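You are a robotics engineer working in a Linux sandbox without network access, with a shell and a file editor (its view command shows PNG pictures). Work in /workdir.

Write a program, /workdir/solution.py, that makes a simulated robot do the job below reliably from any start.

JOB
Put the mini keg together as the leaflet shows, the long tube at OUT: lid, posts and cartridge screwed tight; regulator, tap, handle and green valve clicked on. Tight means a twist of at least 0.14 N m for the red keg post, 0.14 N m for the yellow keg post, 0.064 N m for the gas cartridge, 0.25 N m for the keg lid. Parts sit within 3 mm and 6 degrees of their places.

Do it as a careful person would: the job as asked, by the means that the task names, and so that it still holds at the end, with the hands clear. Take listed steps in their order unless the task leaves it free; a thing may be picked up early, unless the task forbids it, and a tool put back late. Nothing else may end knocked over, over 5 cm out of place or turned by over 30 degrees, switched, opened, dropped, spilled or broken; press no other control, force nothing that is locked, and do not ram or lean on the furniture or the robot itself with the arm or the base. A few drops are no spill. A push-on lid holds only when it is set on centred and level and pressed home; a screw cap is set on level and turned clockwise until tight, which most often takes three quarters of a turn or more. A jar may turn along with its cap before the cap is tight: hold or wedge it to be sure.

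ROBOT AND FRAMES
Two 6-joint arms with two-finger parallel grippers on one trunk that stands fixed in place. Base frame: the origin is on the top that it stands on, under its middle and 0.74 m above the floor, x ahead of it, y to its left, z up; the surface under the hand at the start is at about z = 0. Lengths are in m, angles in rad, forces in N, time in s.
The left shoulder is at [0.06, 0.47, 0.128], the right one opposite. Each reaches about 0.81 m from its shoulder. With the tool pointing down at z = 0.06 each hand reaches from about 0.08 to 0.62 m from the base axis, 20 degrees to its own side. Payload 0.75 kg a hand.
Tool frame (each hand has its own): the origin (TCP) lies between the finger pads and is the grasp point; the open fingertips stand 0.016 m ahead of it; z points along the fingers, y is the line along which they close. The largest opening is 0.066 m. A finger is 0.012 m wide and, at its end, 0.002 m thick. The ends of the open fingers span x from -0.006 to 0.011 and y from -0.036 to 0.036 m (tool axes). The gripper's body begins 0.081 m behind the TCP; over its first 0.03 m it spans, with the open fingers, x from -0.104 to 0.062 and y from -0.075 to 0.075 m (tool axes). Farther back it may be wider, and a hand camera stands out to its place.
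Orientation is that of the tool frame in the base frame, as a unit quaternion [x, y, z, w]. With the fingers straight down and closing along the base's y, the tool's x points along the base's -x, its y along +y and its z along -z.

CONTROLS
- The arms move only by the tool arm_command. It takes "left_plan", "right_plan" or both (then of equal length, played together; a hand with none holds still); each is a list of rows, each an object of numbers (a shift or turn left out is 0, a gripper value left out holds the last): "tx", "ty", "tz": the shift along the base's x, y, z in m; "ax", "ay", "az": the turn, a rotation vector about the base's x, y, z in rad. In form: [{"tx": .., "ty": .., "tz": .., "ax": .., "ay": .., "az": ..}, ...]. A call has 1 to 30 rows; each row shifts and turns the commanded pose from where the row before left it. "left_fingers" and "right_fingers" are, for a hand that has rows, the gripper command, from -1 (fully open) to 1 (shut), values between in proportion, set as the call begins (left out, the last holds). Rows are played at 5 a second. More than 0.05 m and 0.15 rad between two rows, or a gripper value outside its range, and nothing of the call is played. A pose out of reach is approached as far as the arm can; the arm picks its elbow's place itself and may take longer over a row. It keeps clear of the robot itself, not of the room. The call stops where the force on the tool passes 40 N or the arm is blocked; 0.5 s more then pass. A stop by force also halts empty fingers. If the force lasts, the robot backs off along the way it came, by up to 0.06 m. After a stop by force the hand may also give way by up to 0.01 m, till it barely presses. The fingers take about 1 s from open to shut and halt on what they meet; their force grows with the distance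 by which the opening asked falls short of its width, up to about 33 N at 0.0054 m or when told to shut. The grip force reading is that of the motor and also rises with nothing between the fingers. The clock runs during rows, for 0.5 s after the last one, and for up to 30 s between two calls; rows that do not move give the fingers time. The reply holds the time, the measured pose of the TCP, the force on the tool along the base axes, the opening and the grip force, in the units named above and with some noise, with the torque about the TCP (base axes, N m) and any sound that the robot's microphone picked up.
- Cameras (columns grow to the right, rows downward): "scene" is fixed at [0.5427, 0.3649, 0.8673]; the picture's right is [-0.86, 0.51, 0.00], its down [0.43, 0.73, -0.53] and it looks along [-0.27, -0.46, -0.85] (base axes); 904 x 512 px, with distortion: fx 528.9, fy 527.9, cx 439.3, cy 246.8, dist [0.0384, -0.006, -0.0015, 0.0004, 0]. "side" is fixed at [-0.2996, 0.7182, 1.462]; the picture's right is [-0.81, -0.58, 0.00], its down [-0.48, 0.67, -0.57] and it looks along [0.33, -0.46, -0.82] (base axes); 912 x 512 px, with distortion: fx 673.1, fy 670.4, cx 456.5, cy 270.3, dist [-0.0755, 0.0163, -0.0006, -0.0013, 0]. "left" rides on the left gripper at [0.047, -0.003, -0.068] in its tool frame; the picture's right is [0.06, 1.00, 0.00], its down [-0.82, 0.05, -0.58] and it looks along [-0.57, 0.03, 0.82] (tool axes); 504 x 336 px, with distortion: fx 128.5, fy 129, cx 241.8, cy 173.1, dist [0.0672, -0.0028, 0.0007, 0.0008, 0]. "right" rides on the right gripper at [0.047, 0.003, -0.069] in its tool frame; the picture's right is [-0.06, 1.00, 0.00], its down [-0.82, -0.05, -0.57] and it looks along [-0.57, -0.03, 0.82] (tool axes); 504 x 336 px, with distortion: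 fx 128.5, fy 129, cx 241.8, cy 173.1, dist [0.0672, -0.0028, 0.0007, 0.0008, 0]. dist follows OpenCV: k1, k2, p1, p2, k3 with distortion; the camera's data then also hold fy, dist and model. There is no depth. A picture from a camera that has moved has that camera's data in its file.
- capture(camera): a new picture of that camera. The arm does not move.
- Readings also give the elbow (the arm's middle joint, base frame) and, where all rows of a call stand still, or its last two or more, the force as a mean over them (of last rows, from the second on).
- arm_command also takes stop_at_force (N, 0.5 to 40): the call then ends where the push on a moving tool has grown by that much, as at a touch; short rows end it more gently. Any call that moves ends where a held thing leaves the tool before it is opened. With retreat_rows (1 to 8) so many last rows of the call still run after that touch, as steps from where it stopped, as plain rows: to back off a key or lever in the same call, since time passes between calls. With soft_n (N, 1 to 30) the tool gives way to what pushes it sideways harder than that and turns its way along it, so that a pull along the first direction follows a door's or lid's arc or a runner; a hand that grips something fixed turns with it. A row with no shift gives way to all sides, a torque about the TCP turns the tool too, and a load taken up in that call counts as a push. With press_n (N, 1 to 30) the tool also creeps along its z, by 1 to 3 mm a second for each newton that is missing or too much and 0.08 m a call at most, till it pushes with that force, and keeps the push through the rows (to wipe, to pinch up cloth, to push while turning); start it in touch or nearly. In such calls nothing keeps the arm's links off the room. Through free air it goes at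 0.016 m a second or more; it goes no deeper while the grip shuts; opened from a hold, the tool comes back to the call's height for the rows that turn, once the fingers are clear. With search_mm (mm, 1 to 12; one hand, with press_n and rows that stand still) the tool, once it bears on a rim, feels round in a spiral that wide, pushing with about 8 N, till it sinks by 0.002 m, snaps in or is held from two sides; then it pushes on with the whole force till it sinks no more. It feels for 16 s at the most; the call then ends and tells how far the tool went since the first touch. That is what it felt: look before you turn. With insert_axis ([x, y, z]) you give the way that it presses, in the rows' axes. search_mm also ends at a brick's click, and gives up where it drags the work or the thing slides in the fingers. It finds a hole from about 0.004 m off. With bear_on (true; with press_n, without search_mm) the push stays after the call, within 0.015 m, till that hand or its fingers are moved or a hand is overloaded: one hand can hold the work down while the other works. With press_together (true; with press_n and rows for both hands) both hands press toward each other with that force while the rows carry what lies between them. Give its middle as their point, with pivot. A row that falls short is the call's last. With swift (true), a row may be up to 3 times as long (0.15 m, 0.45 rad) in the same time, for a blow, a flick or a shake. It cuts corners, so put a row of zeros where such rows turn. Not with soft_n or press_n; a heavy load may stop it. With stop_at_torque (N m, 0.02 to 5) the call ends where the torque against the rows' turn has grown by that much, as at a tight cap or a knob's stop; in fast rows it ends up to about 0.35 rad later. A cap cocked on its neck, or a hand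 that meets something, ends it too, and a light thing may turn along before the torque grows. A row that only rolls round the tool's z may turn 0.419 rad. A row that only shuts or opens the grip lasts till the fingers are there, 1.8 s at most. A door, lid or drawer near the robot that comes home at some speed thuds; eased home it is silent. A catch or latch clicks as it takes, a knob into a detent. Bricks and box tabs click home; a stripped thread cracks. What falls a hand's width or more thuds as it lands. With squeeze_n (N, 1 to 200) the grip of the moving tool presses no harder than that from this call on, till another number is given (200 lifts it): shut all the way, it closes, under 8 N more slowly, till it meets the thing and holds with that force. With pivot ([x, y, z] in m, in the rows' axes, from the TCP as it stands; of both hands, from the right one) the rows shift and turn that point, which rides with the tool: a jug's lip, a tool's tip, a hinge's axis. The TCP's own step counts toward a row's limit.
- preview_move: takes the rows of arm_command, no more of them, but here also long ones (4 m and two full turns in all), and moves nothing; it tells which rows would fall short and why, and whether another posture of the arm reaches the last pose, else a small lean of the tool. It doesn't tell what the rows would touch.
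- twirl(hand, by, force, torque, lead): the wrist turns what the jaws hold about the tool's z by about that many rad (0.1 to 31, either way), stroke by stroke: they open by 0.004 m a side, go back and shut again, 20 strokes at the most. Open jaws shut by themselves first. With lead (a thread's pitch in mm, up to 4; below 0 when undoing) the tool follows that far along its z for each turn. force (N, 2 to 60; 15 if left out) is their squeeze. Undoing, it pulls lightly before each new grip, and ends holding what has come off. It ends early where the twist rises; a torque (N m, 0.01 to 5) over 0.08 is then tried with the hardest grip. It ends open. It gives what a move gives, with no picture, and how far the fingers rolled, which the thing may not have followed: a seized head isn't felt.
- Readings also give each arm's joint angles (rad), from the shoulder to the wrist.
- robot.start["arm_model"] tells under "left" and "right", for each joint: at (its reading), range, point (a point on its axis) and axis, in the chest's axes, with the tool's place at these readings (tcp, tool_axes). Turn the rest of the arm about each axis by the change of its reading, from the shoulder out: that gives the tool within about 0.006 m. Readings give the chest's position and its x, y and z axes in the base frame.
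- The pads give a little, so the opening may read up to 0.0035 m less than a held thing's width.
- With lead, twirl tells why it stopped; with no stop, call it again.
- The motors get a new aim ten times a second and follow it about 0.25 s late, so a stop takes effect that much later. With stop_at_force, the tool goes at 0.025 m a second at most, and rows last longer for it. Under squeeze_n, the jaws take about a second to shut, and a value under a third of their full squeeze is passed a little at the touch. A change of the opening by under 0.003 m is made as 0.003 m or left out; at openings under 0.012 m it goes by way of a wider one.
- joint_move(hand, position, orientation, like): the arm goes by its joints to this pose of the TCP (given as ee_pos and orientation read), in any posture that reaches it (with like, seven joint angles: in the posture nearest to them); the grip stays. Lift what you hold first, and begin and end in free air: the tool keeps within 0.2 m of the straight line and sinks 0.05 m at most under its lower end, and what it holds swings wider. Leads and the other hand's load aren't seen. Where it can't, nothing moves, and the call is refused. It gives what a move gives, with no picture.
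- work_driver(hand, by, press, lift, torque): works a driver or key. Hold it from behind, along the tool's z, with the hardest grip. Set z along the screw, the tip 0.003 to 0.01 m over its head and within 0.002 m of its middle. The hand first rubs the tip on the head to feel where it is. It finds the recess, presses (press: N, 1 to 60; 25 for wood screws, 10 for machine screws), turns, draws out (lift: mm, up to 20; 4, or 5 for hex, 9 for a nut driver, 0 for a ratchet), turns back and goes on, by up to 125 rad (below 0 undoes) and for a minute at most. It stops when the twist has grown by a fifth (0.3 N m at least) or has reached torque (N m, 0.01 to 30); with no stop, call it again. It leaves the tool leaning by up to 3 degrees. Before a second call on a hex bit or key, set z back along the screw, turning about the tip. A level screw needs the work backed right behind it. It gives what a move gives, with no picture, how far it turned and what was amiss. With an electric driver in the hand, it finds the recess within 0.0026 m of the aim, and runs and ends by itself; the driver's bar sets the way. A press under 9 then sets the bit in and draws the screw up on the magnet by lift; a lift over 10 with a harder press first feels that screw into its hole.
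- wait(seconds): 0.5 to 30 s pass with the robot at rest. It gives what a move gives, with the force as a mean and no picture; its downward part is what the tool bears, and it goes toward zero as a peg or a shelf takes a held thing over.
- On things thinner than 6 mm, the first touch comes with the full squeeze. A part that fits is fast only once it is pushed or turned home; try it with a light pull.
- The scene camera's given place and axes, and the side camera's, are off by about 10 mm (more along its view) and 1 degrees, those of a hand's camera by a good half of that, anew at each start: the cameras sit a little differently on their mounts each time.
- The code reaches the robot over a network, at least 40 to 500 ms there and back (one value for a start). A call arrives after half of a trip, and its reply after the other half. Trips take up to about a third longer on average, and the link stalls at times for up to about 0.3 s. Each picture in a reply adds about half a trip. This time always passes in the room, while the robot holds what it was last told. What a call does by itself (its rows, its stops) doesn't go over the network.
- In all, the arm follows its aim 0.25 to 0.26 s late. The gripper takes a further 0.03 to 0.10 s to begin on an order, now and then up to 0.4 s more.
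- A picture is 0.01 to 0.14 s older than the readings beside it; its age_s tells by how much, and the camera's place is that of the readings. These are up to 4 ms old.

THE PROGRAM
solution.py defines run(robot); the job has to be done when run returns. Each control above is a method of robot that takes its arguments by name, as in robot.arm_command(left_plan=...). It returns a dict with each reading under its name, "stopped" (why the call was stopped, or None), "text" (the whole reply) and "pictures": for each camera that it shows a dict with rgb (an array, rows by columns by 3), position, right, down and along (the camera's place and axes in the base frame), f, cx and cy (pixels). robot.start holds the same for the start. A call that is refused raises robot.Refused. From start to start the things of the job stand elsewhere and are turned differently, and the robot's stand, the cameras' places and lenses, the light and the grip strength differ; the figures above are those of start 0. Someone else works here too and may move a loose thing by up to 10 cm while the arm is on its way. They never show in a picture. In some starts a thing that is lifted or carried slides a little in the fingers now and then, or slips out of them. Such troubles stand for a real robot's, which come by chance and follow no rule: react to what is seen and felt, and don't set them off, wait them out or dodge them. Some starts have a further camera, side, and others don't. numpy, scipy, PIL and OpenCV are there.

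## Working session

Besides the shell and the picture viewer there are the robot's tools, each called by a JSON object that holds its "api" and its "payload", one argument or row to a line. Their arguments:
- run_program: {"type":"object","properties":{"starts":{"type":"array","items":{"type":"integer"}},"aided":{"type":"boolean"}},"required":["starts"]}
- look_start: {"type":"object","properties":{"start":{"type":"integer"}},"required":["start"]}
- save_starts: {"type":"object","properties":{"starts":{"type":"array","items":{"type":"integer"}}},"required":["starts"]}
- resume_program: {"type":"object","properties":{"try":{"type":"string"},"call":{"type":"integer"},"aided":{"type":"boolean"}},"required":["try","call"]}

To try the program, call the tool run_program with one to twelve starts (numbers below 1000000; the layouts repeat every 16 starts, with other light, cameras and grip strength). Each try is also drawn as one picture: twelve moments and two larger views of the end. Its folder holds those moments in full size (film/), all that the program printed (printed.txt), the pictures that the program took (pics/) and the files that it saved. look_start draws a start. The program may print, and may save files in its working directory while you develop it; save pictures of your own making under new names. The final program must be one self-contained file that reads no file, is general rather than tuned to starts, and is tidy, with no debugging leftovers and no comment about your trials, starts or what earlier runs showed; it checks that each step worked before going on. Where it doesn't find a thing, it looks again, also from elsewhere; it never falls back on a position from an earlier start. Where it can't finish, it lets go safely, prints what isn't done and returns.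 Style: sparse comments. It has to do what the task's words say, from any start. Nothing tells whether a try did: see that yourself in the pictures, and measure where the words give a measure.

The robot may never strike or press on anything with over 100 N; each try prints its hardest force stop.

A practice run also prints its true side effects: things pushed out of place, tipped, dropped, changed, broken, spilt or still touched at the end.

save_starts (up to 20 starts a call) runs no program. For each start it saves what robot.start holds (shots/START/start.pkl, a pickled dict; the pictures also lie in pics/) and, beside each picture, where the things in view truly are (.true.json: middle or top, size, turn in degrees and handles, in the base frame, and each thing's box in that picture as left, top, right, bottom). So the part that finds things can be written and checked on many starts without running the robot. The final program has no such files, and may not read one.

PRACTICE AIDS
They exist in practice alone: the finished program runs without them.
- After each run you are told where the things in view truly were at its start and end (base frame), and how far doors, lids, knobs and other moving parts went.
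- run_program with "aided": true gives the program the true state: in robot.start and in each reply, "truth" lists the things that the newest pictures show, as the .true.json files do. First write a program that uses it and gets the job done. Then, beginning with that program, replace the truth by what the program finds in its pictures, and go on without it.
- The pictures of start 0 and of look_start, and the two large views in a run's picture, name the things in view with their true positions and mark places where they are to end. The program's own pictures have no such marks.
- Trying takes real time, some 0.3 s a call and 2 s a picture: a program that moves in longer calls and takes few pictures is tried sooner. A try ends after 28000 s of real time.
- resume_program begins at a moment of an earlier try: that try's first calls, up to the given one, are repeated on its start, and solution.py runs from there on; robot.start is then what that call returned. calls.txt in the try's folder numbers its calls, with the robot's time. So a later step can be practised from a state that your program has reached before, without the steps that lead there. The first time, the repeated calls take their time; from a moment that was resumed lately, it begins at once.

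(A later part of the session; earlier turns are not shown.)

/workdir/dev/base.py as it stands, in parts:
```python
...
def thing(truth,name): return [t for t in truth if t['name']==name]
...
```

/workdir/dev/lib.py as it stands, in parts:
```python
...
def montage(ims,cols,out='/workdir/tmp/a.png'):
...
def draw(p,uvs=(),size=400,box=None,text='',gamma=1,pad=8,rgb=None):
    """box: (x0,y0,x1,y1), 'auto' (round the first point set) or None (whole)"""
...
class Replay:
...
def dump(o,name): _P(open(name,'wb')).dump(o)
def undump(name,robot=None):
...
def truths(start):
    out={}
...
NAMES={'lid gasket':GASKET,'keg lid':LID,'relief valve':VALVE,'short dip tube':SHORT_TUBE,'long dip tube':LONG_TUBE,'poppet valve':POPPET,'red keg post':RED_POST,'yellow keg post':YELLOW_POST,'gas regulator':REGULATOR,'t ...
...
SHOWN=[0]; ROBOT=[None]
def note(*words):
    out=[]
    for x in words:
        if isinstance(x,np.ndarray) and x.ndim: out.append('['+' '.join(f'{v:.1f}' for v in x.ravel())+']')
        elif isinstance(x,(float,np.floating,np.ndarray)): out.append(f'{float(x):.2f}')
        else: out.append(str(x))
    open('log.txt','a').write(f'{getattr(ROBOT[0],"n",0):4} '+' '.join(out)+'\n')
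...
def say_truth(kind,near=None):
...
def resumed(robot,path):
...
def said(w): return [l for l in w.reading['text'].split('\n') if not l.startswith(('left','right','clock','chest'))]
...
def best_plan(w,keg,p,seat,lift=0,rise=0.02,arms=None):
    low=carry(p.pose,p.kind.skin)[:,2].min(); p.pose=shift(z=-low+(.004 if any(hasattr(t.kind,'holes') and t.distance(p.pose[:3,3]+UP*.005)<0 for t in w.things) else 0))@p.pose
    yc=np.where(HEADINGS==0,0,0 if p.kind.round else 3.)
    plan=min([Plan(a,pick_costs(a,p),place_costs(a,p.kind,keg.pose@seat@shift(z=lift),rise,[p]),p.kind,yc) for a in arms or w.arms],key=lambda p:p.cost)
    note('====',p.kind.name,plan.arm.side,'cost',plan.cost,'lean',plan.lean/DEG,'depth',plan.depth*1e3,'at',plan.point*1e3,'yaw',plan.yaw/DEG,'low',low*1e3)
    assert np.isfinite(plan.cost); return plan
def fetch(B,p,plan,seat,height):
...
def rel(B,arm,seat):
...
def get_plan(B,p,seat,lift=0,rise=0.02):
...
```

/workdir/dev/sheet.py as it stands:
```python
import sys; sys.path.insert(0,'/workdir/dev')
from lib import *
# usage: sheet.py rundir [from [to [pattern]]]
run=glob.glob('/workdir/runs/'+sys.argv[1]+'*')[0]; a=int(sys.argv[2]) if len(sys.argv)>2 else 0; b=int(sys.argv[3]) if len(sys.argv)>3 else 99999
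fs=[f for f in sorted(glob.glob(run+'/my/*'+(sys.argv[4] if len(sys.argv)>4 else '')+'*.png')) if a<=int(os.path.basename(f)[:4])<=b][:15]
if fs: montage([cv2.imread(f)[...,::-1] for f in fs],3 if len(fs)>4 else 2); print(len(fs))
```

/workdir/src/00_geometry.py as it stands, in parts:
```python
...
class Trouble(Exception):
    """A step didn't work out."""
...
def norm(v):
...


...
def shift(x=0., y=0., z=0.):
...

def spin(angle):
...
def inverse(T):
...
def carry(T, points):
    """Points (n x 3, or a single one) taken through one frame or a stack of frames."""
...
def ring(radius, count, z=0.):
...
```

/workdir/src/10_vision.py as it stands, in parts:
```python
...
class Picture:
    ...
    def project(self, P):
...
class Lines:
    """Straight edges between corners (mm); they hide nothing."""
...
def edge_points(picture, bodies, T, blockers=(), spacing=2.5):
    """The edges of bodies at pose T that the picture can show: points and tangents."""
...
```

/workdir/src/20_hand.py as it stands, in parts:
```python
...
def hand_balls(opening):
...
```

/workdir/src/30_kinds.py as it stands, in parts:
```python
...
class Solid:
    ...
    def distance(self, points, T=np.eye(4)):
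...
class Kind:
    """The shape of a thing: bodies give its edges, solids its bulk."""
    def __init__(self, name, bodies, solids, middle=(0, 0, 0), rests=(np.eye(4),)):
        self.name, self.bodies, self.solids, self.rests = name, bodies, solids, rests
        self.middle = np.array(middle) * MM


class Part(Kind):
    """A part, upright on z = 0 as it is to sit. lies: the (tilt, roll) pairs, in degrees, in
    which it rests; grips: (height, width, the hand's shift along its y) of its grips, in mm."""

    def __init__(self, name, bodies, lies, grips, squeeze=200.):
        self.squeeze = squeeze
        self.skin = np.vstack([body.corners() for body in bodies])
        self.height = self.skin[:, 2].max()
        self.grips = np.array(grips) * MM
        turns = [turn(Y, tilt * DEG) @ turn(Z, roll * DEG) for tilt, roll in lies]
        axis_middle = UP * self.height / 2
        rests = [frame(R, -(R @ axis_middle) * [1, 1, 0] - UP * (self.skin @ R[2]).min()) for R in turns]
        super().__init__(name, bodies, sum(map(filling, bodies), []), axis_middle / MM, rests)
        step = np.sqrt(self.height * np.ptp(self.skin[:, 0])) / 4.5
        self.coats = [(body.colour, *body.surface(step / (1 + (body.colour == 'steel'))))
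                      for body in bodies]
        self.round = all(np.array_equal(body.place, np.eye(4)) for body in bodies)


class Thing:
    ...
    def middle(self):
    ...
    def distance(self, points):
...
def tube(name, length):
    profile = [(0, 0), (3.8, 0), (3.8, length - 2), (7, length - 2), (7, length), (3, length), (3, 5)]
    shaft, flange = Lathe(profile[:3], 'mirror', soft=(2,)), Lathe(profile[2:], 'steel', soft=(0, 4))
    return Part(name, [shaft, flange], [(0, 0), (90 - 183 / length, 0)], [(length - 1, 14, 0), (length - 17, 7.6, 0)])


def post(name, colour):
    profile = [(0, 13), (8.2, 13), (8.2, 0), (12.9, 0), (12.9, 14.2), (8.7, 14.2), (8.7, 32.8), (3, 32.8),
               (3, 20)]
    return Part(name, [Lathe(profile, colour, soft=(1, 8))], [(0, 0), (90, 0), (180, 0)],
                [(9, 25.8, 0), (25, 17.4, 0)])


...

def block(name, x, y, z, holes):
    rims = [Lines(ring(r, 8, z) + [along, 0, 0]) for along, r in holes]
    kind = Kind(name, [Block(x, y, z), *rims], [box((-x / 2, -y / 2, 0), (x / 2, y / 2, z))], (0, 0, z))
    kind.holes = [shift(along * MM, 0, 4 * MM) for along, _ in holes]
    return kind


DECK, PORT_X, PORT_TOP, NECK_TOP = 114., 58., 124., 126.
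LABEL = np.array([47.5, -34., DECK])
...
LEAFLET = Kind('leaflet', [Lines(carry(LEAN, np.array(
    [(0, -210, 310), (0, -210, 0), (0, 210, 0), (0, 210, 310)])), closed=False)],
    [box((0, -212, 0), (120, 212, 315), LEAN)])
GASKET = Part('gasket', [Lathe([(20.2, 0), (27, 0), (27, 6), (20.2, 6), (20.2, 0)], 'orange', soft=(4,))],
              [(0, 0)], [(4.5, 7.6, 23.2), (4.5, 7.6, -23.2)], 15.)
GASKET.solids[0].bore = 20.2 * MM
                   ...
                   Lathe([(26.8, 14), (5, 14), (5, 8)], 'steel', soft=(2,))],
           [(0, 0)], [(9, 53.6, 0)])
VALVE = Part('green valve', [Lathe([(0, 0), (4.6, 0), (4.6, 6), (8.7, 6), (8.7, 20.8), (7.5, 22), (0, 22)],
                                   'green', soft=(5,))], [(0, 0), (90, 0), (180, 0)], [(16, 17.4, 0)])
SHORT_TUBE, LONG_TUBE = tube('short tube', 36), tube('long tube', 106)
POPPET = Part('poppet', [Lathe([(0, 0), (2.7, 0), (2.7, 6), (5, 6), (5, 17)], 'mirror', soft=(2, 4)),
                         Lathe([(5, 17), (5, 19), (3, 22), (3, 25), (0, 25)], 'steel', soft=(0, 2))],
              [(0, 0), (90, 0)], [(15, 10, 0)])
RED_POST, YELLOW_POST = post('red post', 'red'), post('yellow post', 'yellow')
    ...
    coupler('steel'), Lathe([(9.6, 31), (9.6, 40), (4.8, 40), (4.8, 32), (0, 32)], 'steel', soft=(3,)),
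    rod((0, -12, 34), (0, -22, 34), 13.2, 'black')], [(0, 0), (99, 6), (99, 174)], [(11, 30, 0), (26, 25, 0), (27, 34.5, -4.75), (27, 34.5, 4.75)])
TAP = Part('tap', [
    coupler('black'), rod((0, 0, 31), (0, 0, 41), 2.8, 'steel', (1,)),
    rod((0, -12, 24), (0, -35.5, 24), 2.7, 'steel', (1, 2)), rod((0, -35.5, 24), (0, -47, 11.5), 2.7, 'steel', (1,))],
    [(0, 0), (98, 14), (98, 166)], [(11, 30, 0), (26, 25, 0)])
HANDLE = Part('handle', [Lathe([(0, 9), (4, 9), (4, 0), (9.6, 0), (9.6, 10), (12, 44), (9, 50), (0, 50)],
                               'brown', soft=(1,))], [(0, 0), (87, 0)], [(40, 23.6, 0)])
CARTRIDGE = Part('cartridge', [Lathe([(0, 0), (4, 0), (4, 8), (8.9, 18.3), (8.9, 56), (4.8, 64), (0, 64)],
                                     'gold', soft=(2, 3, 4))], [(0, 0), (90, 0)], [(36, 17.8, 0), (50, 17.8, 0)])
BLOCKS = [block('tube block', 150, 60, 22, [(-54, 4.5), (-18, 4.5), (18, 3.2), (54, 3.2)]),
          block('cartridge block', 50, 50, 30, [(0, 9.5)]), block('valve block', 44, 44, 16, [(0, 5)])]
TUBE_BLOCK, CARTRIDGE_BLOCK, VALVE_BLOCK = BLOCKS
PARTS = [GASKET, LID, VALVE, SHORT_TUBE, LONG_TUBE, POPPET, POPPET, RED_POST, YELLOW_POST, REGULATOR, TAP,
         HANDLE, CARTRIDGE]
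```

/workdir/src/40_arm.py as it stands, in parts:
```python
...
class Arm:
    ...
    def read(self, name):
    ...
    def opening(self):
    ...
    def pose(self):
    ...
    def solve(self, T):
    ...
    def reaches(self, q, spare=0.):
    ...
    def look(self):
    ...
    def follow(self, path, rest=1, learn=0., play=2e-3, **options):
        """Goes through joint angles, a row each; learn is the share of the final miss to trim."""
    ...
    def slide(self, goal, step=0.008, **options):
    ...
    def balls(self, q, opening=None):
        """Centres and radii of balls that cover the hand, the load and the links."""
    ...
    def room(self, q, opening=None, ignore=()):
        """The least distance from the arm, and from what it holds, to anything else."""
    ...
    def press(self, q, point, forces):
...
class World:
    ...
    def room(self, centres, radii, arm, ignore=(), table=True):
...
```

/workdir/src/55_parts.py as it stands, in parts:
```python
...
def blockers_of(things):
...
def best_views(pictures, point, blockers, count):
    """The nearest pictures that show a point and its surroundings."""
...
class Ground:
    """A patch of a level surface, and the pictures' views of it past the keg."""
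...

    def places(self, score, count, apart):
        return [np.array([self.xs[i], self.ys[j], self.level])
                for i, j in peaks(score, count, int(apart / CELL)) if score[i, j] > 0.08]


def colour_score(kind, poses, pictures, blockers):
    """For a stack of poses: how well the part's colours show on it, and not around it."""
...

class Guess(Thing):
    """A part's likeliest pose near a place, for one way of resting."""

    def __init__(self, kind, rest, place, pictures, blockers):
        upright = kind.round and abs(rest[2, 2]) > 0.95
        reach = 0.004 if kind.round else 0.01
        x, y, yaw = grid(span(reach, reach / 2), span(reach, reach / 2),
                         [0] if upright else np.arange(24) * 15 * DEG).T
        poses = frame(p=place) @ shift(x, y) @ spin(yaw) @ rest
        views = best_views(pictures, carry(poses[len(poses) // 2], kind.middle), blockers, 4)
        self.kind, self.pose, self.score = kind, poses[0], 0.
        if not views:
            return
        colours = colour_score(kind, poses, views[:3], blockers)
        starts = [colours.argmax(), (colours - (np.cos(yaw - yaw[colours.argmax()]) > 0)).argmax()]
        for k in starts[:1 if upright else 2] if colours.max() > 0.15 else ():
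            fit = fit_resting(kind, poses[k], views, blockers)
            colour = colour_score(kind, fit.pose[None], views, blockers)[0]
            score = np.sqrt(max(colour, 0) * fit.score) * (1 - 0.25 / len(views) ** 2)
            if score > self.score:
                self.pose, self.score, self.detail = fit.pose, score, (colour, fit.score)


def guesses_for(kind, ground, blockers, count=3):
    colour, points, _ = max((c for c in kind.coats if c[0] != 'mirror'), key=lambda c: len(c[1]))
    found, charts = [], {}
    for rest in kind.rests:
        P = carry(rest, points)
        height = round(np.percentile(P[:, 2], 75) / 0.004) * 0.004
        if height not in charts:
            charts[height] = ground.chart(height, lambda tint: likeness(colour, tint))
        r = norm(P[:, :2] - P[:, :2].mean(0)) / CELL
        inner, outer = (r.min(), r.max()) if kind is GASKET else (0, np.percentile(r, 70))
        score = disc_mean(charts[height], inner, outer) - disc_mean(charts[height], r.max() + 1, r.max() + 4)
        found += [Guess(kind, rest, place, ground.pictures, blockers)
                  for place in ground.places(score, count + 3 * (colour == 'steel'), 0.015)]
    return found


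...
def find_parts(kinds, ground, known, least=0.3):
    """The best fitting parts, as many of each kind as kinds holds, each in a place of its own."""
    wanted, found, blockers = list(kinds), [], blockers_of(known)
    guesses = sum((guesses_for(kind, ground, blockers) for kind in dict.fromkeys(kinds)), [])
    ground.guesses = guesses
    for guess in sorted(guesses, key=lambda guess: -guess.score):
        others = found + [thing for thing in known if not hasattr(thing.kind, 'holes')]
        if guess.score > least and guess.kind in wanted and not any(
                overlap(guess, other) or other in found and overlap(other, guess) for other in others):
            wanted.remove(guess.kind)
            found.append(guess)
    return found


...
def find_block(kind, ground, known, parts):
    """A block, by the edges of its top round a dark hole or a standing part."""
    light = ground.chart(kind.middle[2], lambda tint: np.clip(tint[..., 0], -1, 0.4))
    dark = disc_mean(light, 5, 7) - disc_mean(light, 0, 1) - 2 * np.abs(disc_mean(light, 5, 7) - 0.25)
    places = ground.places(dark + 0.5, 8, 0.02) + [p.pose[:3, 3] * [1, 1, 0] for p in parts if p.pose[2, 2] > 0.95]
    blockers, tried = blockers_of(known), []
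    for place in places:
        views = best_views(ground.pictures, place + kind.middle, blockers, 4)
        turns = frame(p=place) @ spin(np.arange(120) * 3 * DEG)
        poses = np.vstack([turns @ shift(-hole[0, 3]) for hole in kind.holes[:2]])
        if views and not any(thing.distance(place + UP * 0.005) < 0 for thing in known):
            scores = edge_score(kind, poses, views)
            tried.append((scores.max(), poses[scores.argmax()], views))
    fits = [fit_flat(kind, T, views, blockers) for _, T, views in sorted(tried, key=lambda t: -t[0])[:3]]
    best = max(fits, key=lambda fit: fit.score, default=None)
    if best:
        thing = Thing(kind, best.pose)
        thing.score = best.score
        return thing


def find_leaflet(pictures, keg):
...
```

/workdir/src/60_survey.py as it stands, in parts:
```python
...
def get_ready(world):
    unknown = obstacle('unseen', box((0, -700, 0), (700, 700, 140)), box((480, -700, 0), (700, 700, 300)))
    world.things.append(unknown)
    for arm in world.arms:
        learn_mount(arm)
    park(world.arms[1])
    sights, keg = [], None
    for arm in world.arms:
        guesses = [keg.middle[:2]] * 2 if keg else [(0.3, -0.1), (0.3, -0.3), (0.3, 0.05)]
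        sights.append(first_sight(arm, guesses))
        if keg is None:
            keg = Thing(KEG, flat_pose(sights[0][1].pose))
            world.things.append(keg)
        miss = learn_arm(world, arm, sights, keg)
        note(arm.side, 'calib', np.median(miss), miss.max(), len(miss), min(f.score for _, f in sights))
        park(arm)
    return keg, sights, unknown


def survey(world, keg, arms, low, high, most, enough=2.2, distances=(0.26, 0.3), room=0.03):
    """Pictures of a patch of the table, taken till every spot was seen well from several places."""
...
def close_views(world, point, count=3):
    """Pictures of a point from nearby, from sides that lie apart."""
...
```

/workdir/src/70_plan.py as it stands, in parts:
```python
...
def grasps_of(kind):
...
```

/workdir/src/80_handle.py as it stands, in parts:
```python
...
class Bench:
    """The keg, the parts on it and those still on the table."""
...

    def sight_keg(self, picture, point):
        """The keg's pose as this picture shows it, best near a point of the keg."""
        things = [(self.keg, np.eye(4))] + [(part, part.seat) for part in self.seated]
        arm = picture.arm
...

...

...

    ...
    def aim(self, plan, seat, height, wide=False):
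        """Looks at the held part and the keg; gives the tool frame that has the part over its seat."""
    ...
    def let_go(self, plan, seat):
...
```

View /workdir/tmp/a.png

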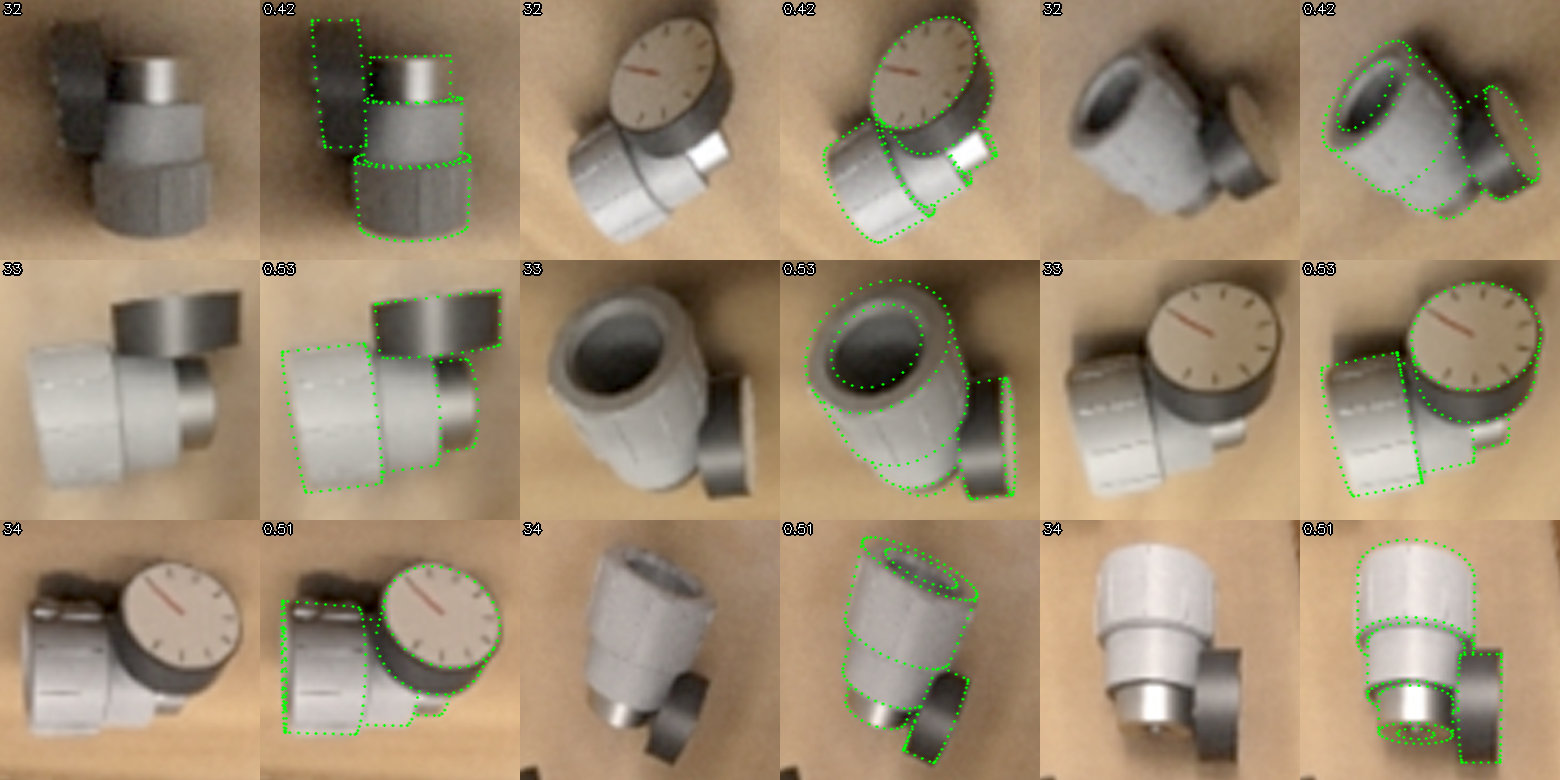

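```bash
cd /workdir; python3 - <<'E'
p='src/30_kinds.py'; s=open(p).read()
s=s.replace("[(0, 0), (99, 6), (99, 174)]","[(98.5, -7), (98.5, 187), (0, 0)]")
s=s.replace("[(0, 0), (98, 14), (98, 166)]","[(98, 14), (98, 166), (0, 0)]")
s=s.replace("""def block(name, x, y, z, holes):
    rims = [Lines(ring(r, 8, z) + [along, 0, 0]) for along, r in holes]""","""def block(name, x, y, z, holes, floor, holds):
    rims = [Lines(ring(r, 8, z) + [along, 0, 0]) for along, r in holes]""")
s=s.replace("""    kind.holes = [shift(along * MM, 0, 4 * MM) for along, _ in holes]
""","""    kind.holes, kind.holds = np.array([(along, 0, floor) for along, _ in holes]) * MM, holds
""")
s=s.replace("""BLOCKS = [block('tube block', 150, 60, 22, [(-54, 4.5), (-18, 4.5), (18, 3.2), (54, 3.2)]),
          block('cartridge block', 50, 50, 30, [(0, 9.5)]), block('valve block', 44, 44, 16, [(0, 5)])]""",
"""BLOCKS = [block('tube block', 150, 60, 22, [(-54, 4.5), (-18, 4.5), (18, 3.2), (54, 3.2)], 4,
                (SHORT_TUBE, LONG_TUBE)),
          block('cartridge block', 50, 50, 30, [(0, 9.5)], 4, (CARTRIDGE,)),
          block('valve block', 44, 44, 16, [(0, 5)], 10, (VALVE,))]""")
s=s.replace("""        self.middle = np.array(middle) * MM

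""","""        self.middle, self.holes, self.holds = np.array(middle) * MM, np.zeros((0, 3)), ()

""",1)
open(p,'w').write(s)
p='src/55_parts.py'; s=open(p).read()
s=s.replace("views = best_views(pictures, carry(poses[len(poses) // 2], kind.middle), blockers, 4)",
"views = best_views(pictures, place + UP * carry(rest, kind.skin)[:, 2].max(), blockers, 4)")
s=s.replace("""def guesses_for(kind, ground, blockers, count=3):
    colour,""","""def guesses_for(kind, ground, known, count=3):
    blockers = blockers_of(known)
    colour,""")
s=s.replace("""    found, charts = [], {}
""","""    holes = [hole for thing in known if kind in thing.kind.holds for hole in carry(thing.pose, thing.kind.holes)]
    found = [Guess(kind, np.eye(4), hole, ground.pictures, blockers) for hole in holes if ground.covers(hole)]
    charts = {}
""")
s=s.replace("""                  for place in ground.places(score, count + 3 * (colour == 'steel'), 0.015)]
""","""                  for place in ground.places(score, count + 3 * (colour == 'steel'), 0.015)
                  if not any(len(t.kind.holes) and t.distance(place + UP * 0.008) < -3 * MM for t in known)]
""")
s=s.replace("""    wanted, found, blockers = list(kinds), [], blockers_of(known)
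    guesses = sum((guesses_for(kind, ground, blockers) for kind in dict.fromkeys(kinds)), [])""","""    wanted, found = list(kinds), []
    guesses = sum((guesses_for(kind, ground, known) for kind in dict.fromkeys(kinds)), [])""")
s=s.replace("if not hasattr(thing.kind, 'holes')]","if not len(thing.kind.holes)]")
s=s.replace("shift(-hole[0, 3]) for hole","shift(-hole[0]) for hole")
s=s.replace("""    def places(self""","""    def covers(self, point):
        return self.xs[0] < point[0] < self.xs[-1] and self.ys[0] < point[1] < self.ys[-1]

    def places(self""")
open(p,'w').write(s)
p='dev/lib.py'; s=open(p).read()
s=s.replace("hasattr(t.kind,'holes')","len(t.kind.holes)")
s+="Kind.holes=np.zeros((0,3)); Kind.holds=()\n"
open(p,'w').write(s)
E
cat > tmp/c5.py <<'E'
import sys; sys.path.insert(0,'/workdir/dev')
from lib import *
for f in sorted(glob.glob('runs/027*/state.pkl')):
    S=undump(f); w=S['w']; keg=S['keg']; s=int(f.split('start')[1][:2]); t0=time.time()
    known=[t for t in w.things if not isinstance(t.kind,Part)]
    G=Ground(S['pics'],WORK_LOW,WORK_HIGH,keg=keg); parts=find_parts(PARTS,G,known,.1); out=[]
    tr=truths(s); k=[t for t in tr if t['name']=='mini keg'][0]; off=keg.pose[:2,3]-k['centre'][:2]
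    for p in parts+[t for t in known if len(t.kind.holes)]:
        ts=[t for t in tr if NAMES.get(t['name']) is p.kind]
        if not ts: out.append(f'({p.kind.name[:4]} {p.score:.2f})'); continue
        t=min(ts,key=lambda t:norm(p.middle-t['centre'])); d=norm(p.middle[:2]-off-t['centre'][:2])*1e3
        bad=d>(25 if p.kind is TAP else 10) or abs(np.arccos(np.clip(p.pose[2,2],-1,1))/DEG-t['tilt'])>30
        out.append(f"{p.kind.name[:4]} {p.score:.2f}"+(f' BAD{d:.0f}' if bad else ''))
    print(s,len(parts),round(time.time()-t0),' '.join(out))
E
python3 tmp/c5.py
```

```text
32 13 14 gask 0.91 lid 0.85 long 0.80 popp 0.71 cart 0.69 gree 0.68 BAD3 red  0.65 shor 0.63 hand 0.62 yell 0.62 tap 0.57 popp 0.56 regu 0.55 (tube 0.83) cart 0.69 valv 0.80
33 13 14 lid 0.83 shor 0.81 long 0.74 gask 0.68 yell 0.66 red  0.63 hand 0.63 popp 0.62 gree 0.59 popp 0.58 BAD182 tap 0.54 cart 0.52 regu 0.52 (tube 0.82) (cart 0.80) (valv 0.77)
34 13 13 lid 0.84 shor 0.83 cart 0.73 long 0.70 gask 0.70 gree 0.67 BAD1 red  0.67 popp 0.66 hand 0.65 popp 0.64 yell 0.64 tap 0.55 regu 0.52 tube 0.83 cart 0.90 (valv 0.84)
36 13 15 lid 0.84 shor 0.79 cart 0.75 red  0.69 long 0.67 popp 0.66 hand 0.64 popp 0.63 yell 0.59 gask 0.56 gree 0.54 BAD5 regu 0.51 tap 0.43 (tube 0.81) (cart 0.85) (valv 0.78)
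38 13 15 lid 0.83 shor 0.74 long 0.65 gask 0.65 cart 0.63 popp 0.62 gree 0.62 BAD1 hand 0.61 yell 0.54 red  0.52 popp 0.48 tap 0.47 regu 0.42 (tube 0.82) (cart 0.46) (valv 0.65)
39 13 15 shor 0.85 cart 0.80 long 0.80 lid 0.79 red  0.68 tap 0.64 yell 0.63 gree 0.58 hand 0.58 popp 0.56 popp 0.55 BAD279 gask 0.50 regu 0.43 BAD12 tube 0.89 cart 0.82 (valv 0.71)
43 13 15 lid 0.85 gask 0.76 shor 0.71 yell 0.67 gree 0.63 popp 0.63 long 0.63 red  0.60 regu 0.54 cart 0.54 hand 0.54 tap 0.48 popp 0.45 tube 0.60 (cart 0.59) valv 0.79
45 13 14 lid 0.86 shor 0.72 popp 0.68 gask 0.63 red  0.63 yell 0.62 gree 0.61 BAD4 hand 0.61 long 0.60 cart 0.58 regu 0.53 popp 0.49 tap 0.47 (tube 0.86) (cart 0.77) (valv 0.80)
```

```bash
cd /workdir; cat > tmp/c6.py <<'E'
import sys; sys.path.insert(0,'/workdir/dev')
from lib import *
ims=[]
for s in (33,39):
    S=undump(f'runs/027_start{s}/state.pkl'); w=S['w']; keg=S['keg']
    known=[t for t in w.things if not isinstance(t.kind,Part)]
    G=Ground(S['pics'],WORK_LOW,WORK_HIGH,keg=keg); parts=find_parts(PARTS,G,known,.1)
    for g in sorted([g for g in G.guesses if g.kind is POPPET],key=lambda g:-g.score)[:5]:
        print(s,g.middle,g.pose[2,2].round(1),round(g.score,2),g in parts)
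        if g in parts:
            for p in best_views(S['pics'],g.middle,[],3):
                u=p.project(g.middle); ims.append(draw(p,[p.project(edge_points(p,POPPET.bodies,g.pose)[0])],200,np.r_[u-20,u+20]))
montage(ims,6)
E
python3 tmp/c6.py
```

```text
33 [0.3923 0.0165 0.0127] 1.0 0.62 True
33 [0.4435 0.1919 0.0128] 1.0 0.58 True
33 [ 0.2372 -0.0147  0.0132] 1.0 0.56 False
33 [0.3182 0.2865 0.0123] 1.0 0.41 False
33 [0.5061 0.3287 0.0045] 0.0 0.35 False
39 [0.4296 0.2414 0.0134] 1.0 0.56 True
39 [0.152  0.2573 0.0124] 1.0 0.55 True
39 [ 0.4319 -0.2384  0.0125] 1.0 0.51 False
39 [0.4808 0.3185 0.0053] -0.0 0.41 False
39 [ 0.3231 -0.4077  0.0052] 0.0 0.41 False
```

View /workdir/tmp/a.png

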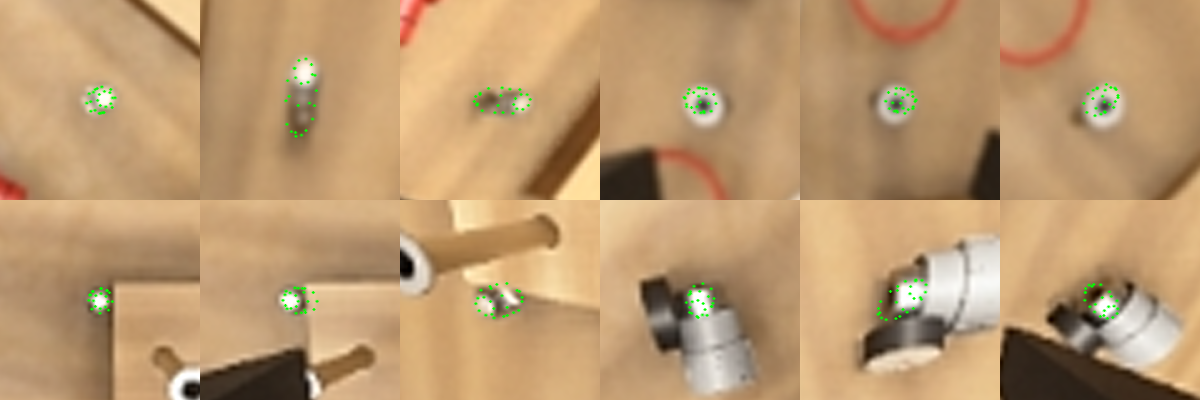

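```bash
cd /workdir; python3 - <<'E'
p='src/30_kinds.py'; s=open(p).read()
s=s.replace('''    """A part, upright on z = 0 as it is to sit. lies: the (tilt, roll) pairs, in degrees, in
    which it rests; grips: (height, width, the hand's shift along its y) of its grips, in mm."""''',
'''    """A part, upright on z = 0 as it is to sit.

    lies: (tilt, roll in degrees, likelihood) of the ways it rests;
    grips: (height, width, the hand's shift along its y), in mm."""''')
s=s.replace("for tilt, roll in lies]","for tilt, roll, _ in lies]")
s=s.replace("        self.squeeze = squeeze\n","        self.squeeze, self.odds = squeeze, [odds for _, _, odds in lies]\n")
s=s.replace("[(0, 0), (90 - 183 / length, 0)]","[(0, 0, 1), (90 - 183 / length, 0, 0.8)]")
s=s.replace("[(0, 0), (90, 0), (180, 0)],\n                [(9","[(90, 0, 1), (0, 0, 1), (180, 0, 0.8)],\n                [(9")
s=s.replace("[(0, 0)], [(4.5","[(0, 0, 1)], [(4.5").replace("[(0, 0)], [(9, 53","[(0, 0, 1)], [(9, 53")
s=s.replace("[(0, 0), (90, 0), (180, 0)], [(16","[(90, 0, 1), (0, 0, 0.8), (180, 0, 0.8)], [(16")
s=s.replace("[(0, 0), (90, 0)], [(15","[(0, 0, 1), (90, 0, 0.8)], [(15")
s=s.replace("[(98.5, -7), (98.5, 187), (0, 0)]","[(98.5, -7, 1), (98.5, 187, 1), (0, 0, 0.9)]")
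s=s.replace("[(98, 14), (98, 166), (0, 0)]","[(98, 14, 1), (98, 166, 1), (0, 0, 0.9)]")
s=s.replace("[(0, 0), (87, 0)]","[(87, 0, 1), (0, 0, 0.9)]")
s=s.replace("[(0, 0), (90, 0)], [(36","[(90, 0, 1)], [(36")
open(p,'w').write(s)
p='src/55_parts.py'; s=open(p).read()
s=s.replace("def __init__(self, kind, rest, place, pictures, blockers):","def __init__(self, kind, rest, place, pictures, blockers, odds=1.):")
s=s.replace("""            colour = colour_score(kind, fit.pose[None], views, blockers)[0]
            score = np.sqrt(max(colour, 0) * fit.score) * (1 - 0.25 / len(views) ** 2)
            if score > self.score:
                self.pose, self.score, self.detail = fit.pose, score, (colour, fit.score)
""","""            score = merit(kind, fit, views, blockers) * (1 - 0.25 / len(views) ** 2) * odds
            if score > self.score:
                self.pose, self.score = fit.pose, score
""")
s=s.replace("""class Guess(Thing):""","""def merit(kind, fit, pictures, blockers):
    return np.sqrt(max(colour_score(kind, fit.pose[None], pictures, blockers)[0], 0) * fit.score)


class Guess(Thing):""")
s=s.replace("    for rest in kind.rests:\n","    for rest, odds in zip(kind.rests, kind.odds):\n")
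s=s.replace("Guess(kind, rest, place, ground.pictures, blockers)\n","Guess(kind, rest, place, ground.pictures, blockers, odds)\n")
open(p,'w').write(s)
E
cat > src/65_scene.py <<'E'
# ---------------------------------------------------------------- keeping track of things

SURE, POSSIBLE = 0.4, 0.28


def note(*words):
    pass


def shown(name, picture, *fits):
    pass


class Scene:
    """Where the keg, the parts and everything around them are."""

    def __init__(self, world):
        self.world, self.seated = world, []
        self.keg, unknown = get_ready(world)
        pictures = survey(world, self.keg, world.arms, WORK_LOW, WORK_HIGH, 10)
        world.things.append(Thing(LEAFLET, find_leaflet(pictures, self.keg).pose))
        world.things.remove(unknown)
        ground = Ground(pictures, WORK_LOW, WORK_HIGH, keg=self.keg)
        parts = find_parts([kind for kind in PARTS if kind is not POPPET], ground, world.things, 0.2)
        for kind in BLOCKS:
            world.things += filter(None, [find_block(kind, ground, world.things, parts)])
        world.things += parts
        world.things += find_parts([POPPET, POPPET], ground, world.things, 0.2)
        for part in sorted(self.loose(), key=lambda part: part.middle[1]):
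            self.look_near(part.kind, part.middle, part)

    def loose(self, kind=None):
        return [thing for thing in self.world.things if isinstance(thing.kind, Part)
                and thing not in self.seated and kind in (None, thing.kind)]

    def near(self, point, without=(), reach=0.15):
        return [t for t in self.world.things if t not in without and t.distance(point) < reach]

    def spot(self, kind, pictures, place, reach, without=None):
        """The best guess at a part round a place, on the table or on the keg."""
        known = [thing for thing in self.world.things if thing is not without]
        low, high = np.maximum(place[:2] - reach, WORK_LOW - 0.05), np.minimum(place[:2] + reach, WORK_HIGH + 0.05)
        found = find_parts([kind], Ground(pictures, low, high, keg=self.keg), known, POSSIBLE)
        if place[2] > DECK * MM:
            middle = self.keg.middle[:2]
            for level, reach in ((DECK * MM, 0.085), (LID_TOP * MM, 0.03)):
                found += find_parts([kind], Ground(pictures, middle - reach, middle + reach, level), known, POSSIBLE)
        return max(found, key=lambda guess: guess.score, default=None)

    def look_near(self, kind, place, old=None):
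        """Looks closely for a part at or near a place; what it finds replaces old."""
        for _ in range(3):
            pictures = close_views(self.world, place)
            guess = self.spot(kind, pictures, place, 0.04, old)
            if not guess or guess.score < SURE:
                guess = self.spot(kind, pictures, place, 0.14, old)
            note('look', kind.name, place * 1e3, guess and guess.score, guess and guess.middle * 1e3, guess and guess.pose[2, 2])
            if old:
                self.world.things.remove(old)
            if not guess:
                return None
            shown('look', pictures[-1], (kind, guess.pose))
            self.world.things.append(guess)
            if norm((guess.middle - place)[:2]) < 0.035:
                break
            old, place = guess, guess.middle
        return guess

    def search(self, kind):
        """Looks for a part all over the table and on the keg."""
        pictures = survey(self.world, self.keg, self.world.arms, WORK_LOW, WORK_HIGH, 10)
        ground = Ground(pictures, WORK_LOW, WORK_HIGH, keg=self.keg)
        places = [guess.middle for guess in find_parts([kind] * 3, ground, self.world.things, 0.2)]
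        for place in places + [self.keg.middle + 0.01 * UP]:
            part = self.look_near(kind, place)
            if part:
                return part
        raise Trouble(f'the {kind.name} was not found')
E
python3 - <<'E'
p='/workdir/src/60_survey.py'; s=open(p).read()
s=s.replace("    return keg, sights, unknown","    return keg, unknown"); open(p,'w').write(s)
p='/workdir/src/30_kinds.py'; s=open(p).read()
s=s.replace("DECK, PORT_X, PORT_TOP, NECK_TOP = 114., 58., 124., 126.","DECK, PORT_X, PORT_TOP, NECK_TOP, LID_TOP = 114., 58., 124., 126., 132."); open(p,'w').write(s)
p='/workdir/src/80_handle.py'; s=open(p).read()
a=s.index('def note'); b=s.index('    def sight_keg')
s=s[:a]+'class Bench(Scene):\n    """Takes parts from the table to the keg."""\n\n'+s[b:]; open(p,'w').write(s)
E
cat > solution.py <<'E'
import sys; sys.path.insert(0,'/workdir/dev')
from lib import *
@guarded
def run(robot):
    S=resumed(robot,glob.glob('/workdir/runs/026*/state1.pkl')[0]); w=S['w']; keg=S['keg']; B=S['B']
    def save(n,**k): dump(dict(w=w,keg=keg,B=B,n=robot.n,**k),f'state{n}.pkl'); note('SAVED',n)
    def attempt(kind,x,z,mouth,downs,forces,lift=0.002,rise=0.02):
        p=B.loose(kind)[0]; p=B.look_near(kind,p.middle,p); seat=shift(x*MM,0,z*MM)
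        plan=get_plan(B,p,seat,lift,rise); arm=plan.arm; seat=seat@spin(plan.yaw)
        goal=fetch(B,p,plan,seat,(mouth+2.5)*MM); arm.look(); say_truth(kind,keg.middle); note('rel',rel(B,arm,seat))
        for d in downs:
            arm.slide(shift(z=-d*MM)@goal,step=.003,rest=2); snd=said(w); arm.look(); note('down',d,rel(B,arm,seat),arm.read('wrist_force'),snd); say_truth(kind,carry(keg.pose,seat[:3,3]))
        B.aim(plan,seat,0); note('rel',rel(B,arm,seat))
        q=arm.q
        for f in forces:
            arm.press(q,arm.grip[:3,3],[f]*3); snd=said(w); arm.look(); note('press',f,rel(B,arm,seat),arm.read('wrist_force'),snd); say_truth(kind,carry(keg.pose,seat[:3,3]))
        if forces: arm.follow([arm.q]); B.aim(plan,seat,0); note('rel',rel(B,arm,seat))
        B.let_go(plan,seat); arm.look(); say_truth(kind,carry(keg.pose,seat[:3,3]))
    attempt(VALVE,0,126,6,(2,4,6,8,10),(5,10,15,20,25)); save(2)
    attempt(SHORT_TUBE,-58,90,34,(2,4,6,9,14),(),.024,.016); save(3)
    attempt(LONG_TUBE,58,20,104,(2,4,6,9,14,40,82),(),.024,.09); save(4)
E
```

```text
(no output)
```

{"api": "resume_program", "payload": {
  "try": "026_start16",
  "call": 238,
  "aided": true
}}

```text
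start 16: the program ran to its end; ended at 346 s after 6 calls; force stops 0; side effects: none; picture: runs/028_start16/film.png
truly, at the start (base frame, m): mini keg middle [0.326, -0.062, 0.063], turned -90.0 degrees; short dip tube middle [0.519, 0.19, 0.018], turned -118.0 degrees; long dip tube middle [0.419, 0.212, 0.057], turned -100.0 degrees; poppet valve middle [0.361, 0.274, 0.013], turned -21.0 degrees; poppet valve middle [0.138, 0.19, 0.013], turned 131.0 degrees; lid gasket middle [0.328, -0.399, 0.003], turned 13.0 degrees; keg lid middle [0.258, -0.274, 0.007], turned 99.0 degrees; relief valve middle [0.459, -0.069, 0.009], turned 28.0 degrees; red keg post middle [0.312, 0.104, 0.013], turned -96.0 degrees; yellow keg post middle [0.283, -0.195, 0.013], turned 162.0 degrees; gas regulator middle [0.173, 0.004, 0.014], turned 138.0 degrees; tap coupler middle [0.175, -0.092, 0.01], turned -13.0 degrees; tap handle middle [0.356, -0.291, 0.011], turned -148.0 degrees; gas cartridge middle [0.253, 0.101, 0.036], turned -80.0 degrees; cartridge block middle [0.253, 0.101, 0.015], turned -80.0 degrees; tube block middle [0.41, 0.159, 0.011], turned -100.0 degrees
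truly, at the end (base frame, m): mini keg middle [0.327, -0.062, 0.063], turned -90.0 degrees; short dip tube middle [0.519, 0.19, 0.018], turned -118.0 degrees; long dip tube middle [0.419, 0.212, 0.057], turned -100.0 degrees; poppet valve middle [0.361, 0.274, 0.013], turned -21.0 degrees; poppet valve middle [0.138, 0.19, 0.013], turned 131.0 degrees; lid gasket middle [0.326, -0.063, 0.115], turned -112.0 degrees; keg lid middle [0.327, -0.062, 0.125], turned -175.0 degrees; relief valve middle [0.459, -0.069, 0.009], turned 28.0 degrees; red keg post middle [0.312, 0.104, 0.013], turned -96.0 degrees; yellow keg post middle [0.283, -0.195, 0.013], turned 162.0 degrees; gas regulator middle [0.173, 0.004, 0.014], turned 138.0 degrees; tap coupler middle [0.175, -0.092, 0.01], turned -13.0 degrees; tap handle middle [0.356, -0.291, 0.011], turned -148.0 degrees; gas cartridge middle [0.253, 0.101, 0.036], turned -80.0 degrees; keg leaflet middle [0.587, -0.06, 0.133], turned -90.0 degrees; valve block middle [0.428, -0.2, 0.008], turned -90.0 degrees
EXC AttributeError("'NoneType' object has no attribute 'cost'")
```

```bash
cd /workdir; cat runs/028*/log.txt | sed 's/ keg \[.*//' | cut -c1-200; python3 dev/sheet.py 028
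```

```text
 244 look green valve [452.9 -73.9 9.7] 0.62 [454.9 -73.1 10.1] -0.03
 244 ==== green valve right cost inf lean -75.00 depth 13.50 at [0.0 -0.0 16.0] yaw 0.00 low 1.08
 244 Traceback (most recent call last):
  File "/workdir/dev/lib.py", line 121, in run
    try: f(robot)
         ~^^^^^^^
  File "solution.py", line 19, in run
    attempt(VALVE,0,126,6,(2,4,6,8,10),(5,10,15,20,25)); save(2)
    ~~~~~~~^^^^^^^^^^^^^^^^^^^^^^^^^^^^^^^^^^^^^^^^^^^^
  File "solution.py", line 9, in attempt
    plan=get_plan(B,p,seat,lift,rise); arm=plan.arm; seat=seat@spin(plan.yaw)
  File "/workdir/dev/lib.py", line 155, in get_plan
    cost,first,M=way_round(w,p,picks,places,yc); note('relay',cost,first.cost,first.arm.side,first.lean/DEG,M[:3,3]*1e3)
                                                                   ^^^^^^^^^^
AttributeError: 'NoneType' object has no attribute 'cost'

1
```

```bash
cd /workdir; cat > tmp/p2.py <<'E'
import sys; sys.path.insert(0,'/workdir/dev')
from lib import *
S=undump(glob.glob('runs/026*/state1.pkl')[0]); w=S['w']; keg=S['keg']; B=S['B']
R=Replay(glob.glob('runs/028*')[0]); w.robot=R; w.reading=R.start
import os; os.chdir('tmp')
p=B.loose(VALVE)[0]; p=B.look_near(VALVE,p.middle,p); print(p.pose); p.pose=shift(z=-.001)@p.pose
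dump(dict(w=w,B=B,p=p),'valve.pkl')
print([(t.kind.name,round(float(t.distance(p.middle))*1e3)) for t in B.near(p.middle)])
g=grasps_of(VALVE); tools=p.pose@g.tool
for arm in w.arms:
    own=np.flatnonzero(g.fits&(tools[:,2,2]<-.15)&(np.abs(tools[:,2,1])<.55)); q=arm.solve(tools[own]); ok=arm.reaches(q); own=own[ok]; q=q[ok]
    print(arm.side,len(own))
    if not len(own): continue
    c,r=arm.balls(q,g.opening[0]); tips=norm(hand_balls(0)[:,:3]-TIP)<.02; tips=np.r_[tips,np.zeros(len(r)-len(tips),bool)]
    near,far=(w.room(c[:,k],r[k],arm,[p]) for k in (tips,~tips))
    for i in np.argsort(-np.minimum(near*3,far))[:8]:
        d=np.array([t.distance(c[i])-r for t in w.things]); a,b=np.unravel_index(d[:,~tips].argmin(),d[:,~tips].shape)
        print(round(g.lean[own[i]]/DEG),g.depth[own[i]],tools[own[i],2,1].round(2),near[i].round(4),far[i].round(4),w.things[a].kind.name,carry(inverse(tools[own[i]]),c[i][~tips][b]).round(3))
E
python3 tmp/p2.py
```

```text
[[ 0.0265  0.4861 -0.8735  0.4645]
 [ 0.0144 -0.8739 -0.4859 -0.0678]
 [-0.9995  0.0003 -0.0301  0.0104]
 [ 0.      0.      0.      1.    ]]
[('keg', 44), ('leaflet', 33), ('valve block', 109), ('gasket', 147), ('green valve', -5)]
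right 204
-75 0.0135 0.26 0.0003 -0.0065 keg [ 0.025  0.044 -0.052]
-75 0.011 0.26 -0.002 -0.0085 keg [ 0.     0.06  -0.095]
75 0.0135 -0.5 -0.0035 -0.002 keg [-0.027 -0.044 -0.052]
-75 0.0135 0.5 -0.0036 -0.0036 leaflet [-0.092 -0.01  -0.104]
68 0.0135 -0.5 -0.0041 -0.009 keg [-0.027 -0.044 -0.052]
-68 0.0135 0.5 -0.0042 -0.0038 keg [ 0.     0.06  -0.095]
-60 0.0135 0.5 -0.0047 -0.012 keg [ 0.     0.06  -0.095]
-75 0.008 0.26 -0.0048 -0.0111 keg [ 0.     0.06  -0.095]
left 19
-75 0.0135 -0.5 -0.0053 -0.0545 keg [ 0.05   0.    -0.076]
-75 0.011 -0.5 -0.0057 -0.0551 keg [ 0.05   0.    -0.076]
-75 0.008 -0.5 -0.0082 -0.0557 keg [ 0.05   0.    -0.076]
75 0.0135 0.5 -0.0055 -0.0572 keg [-0.092 -0.01  -0.104]
75 0.011 0.5 -0.0056 -0.0579 keg [-0.092 -0.01  -0.104]
-60 0.008 -0.5 -0.0087 -0.0586 keg [ 0.046  0.    -0.094]
-60 0.0135 -0.5 -0.0071 -0.0589 keg [ 0.046  0.    -0.094]
75 0.008 0.5 -0.0081 -0.0594 keg [-0.092 -0.01  -0.104]
```

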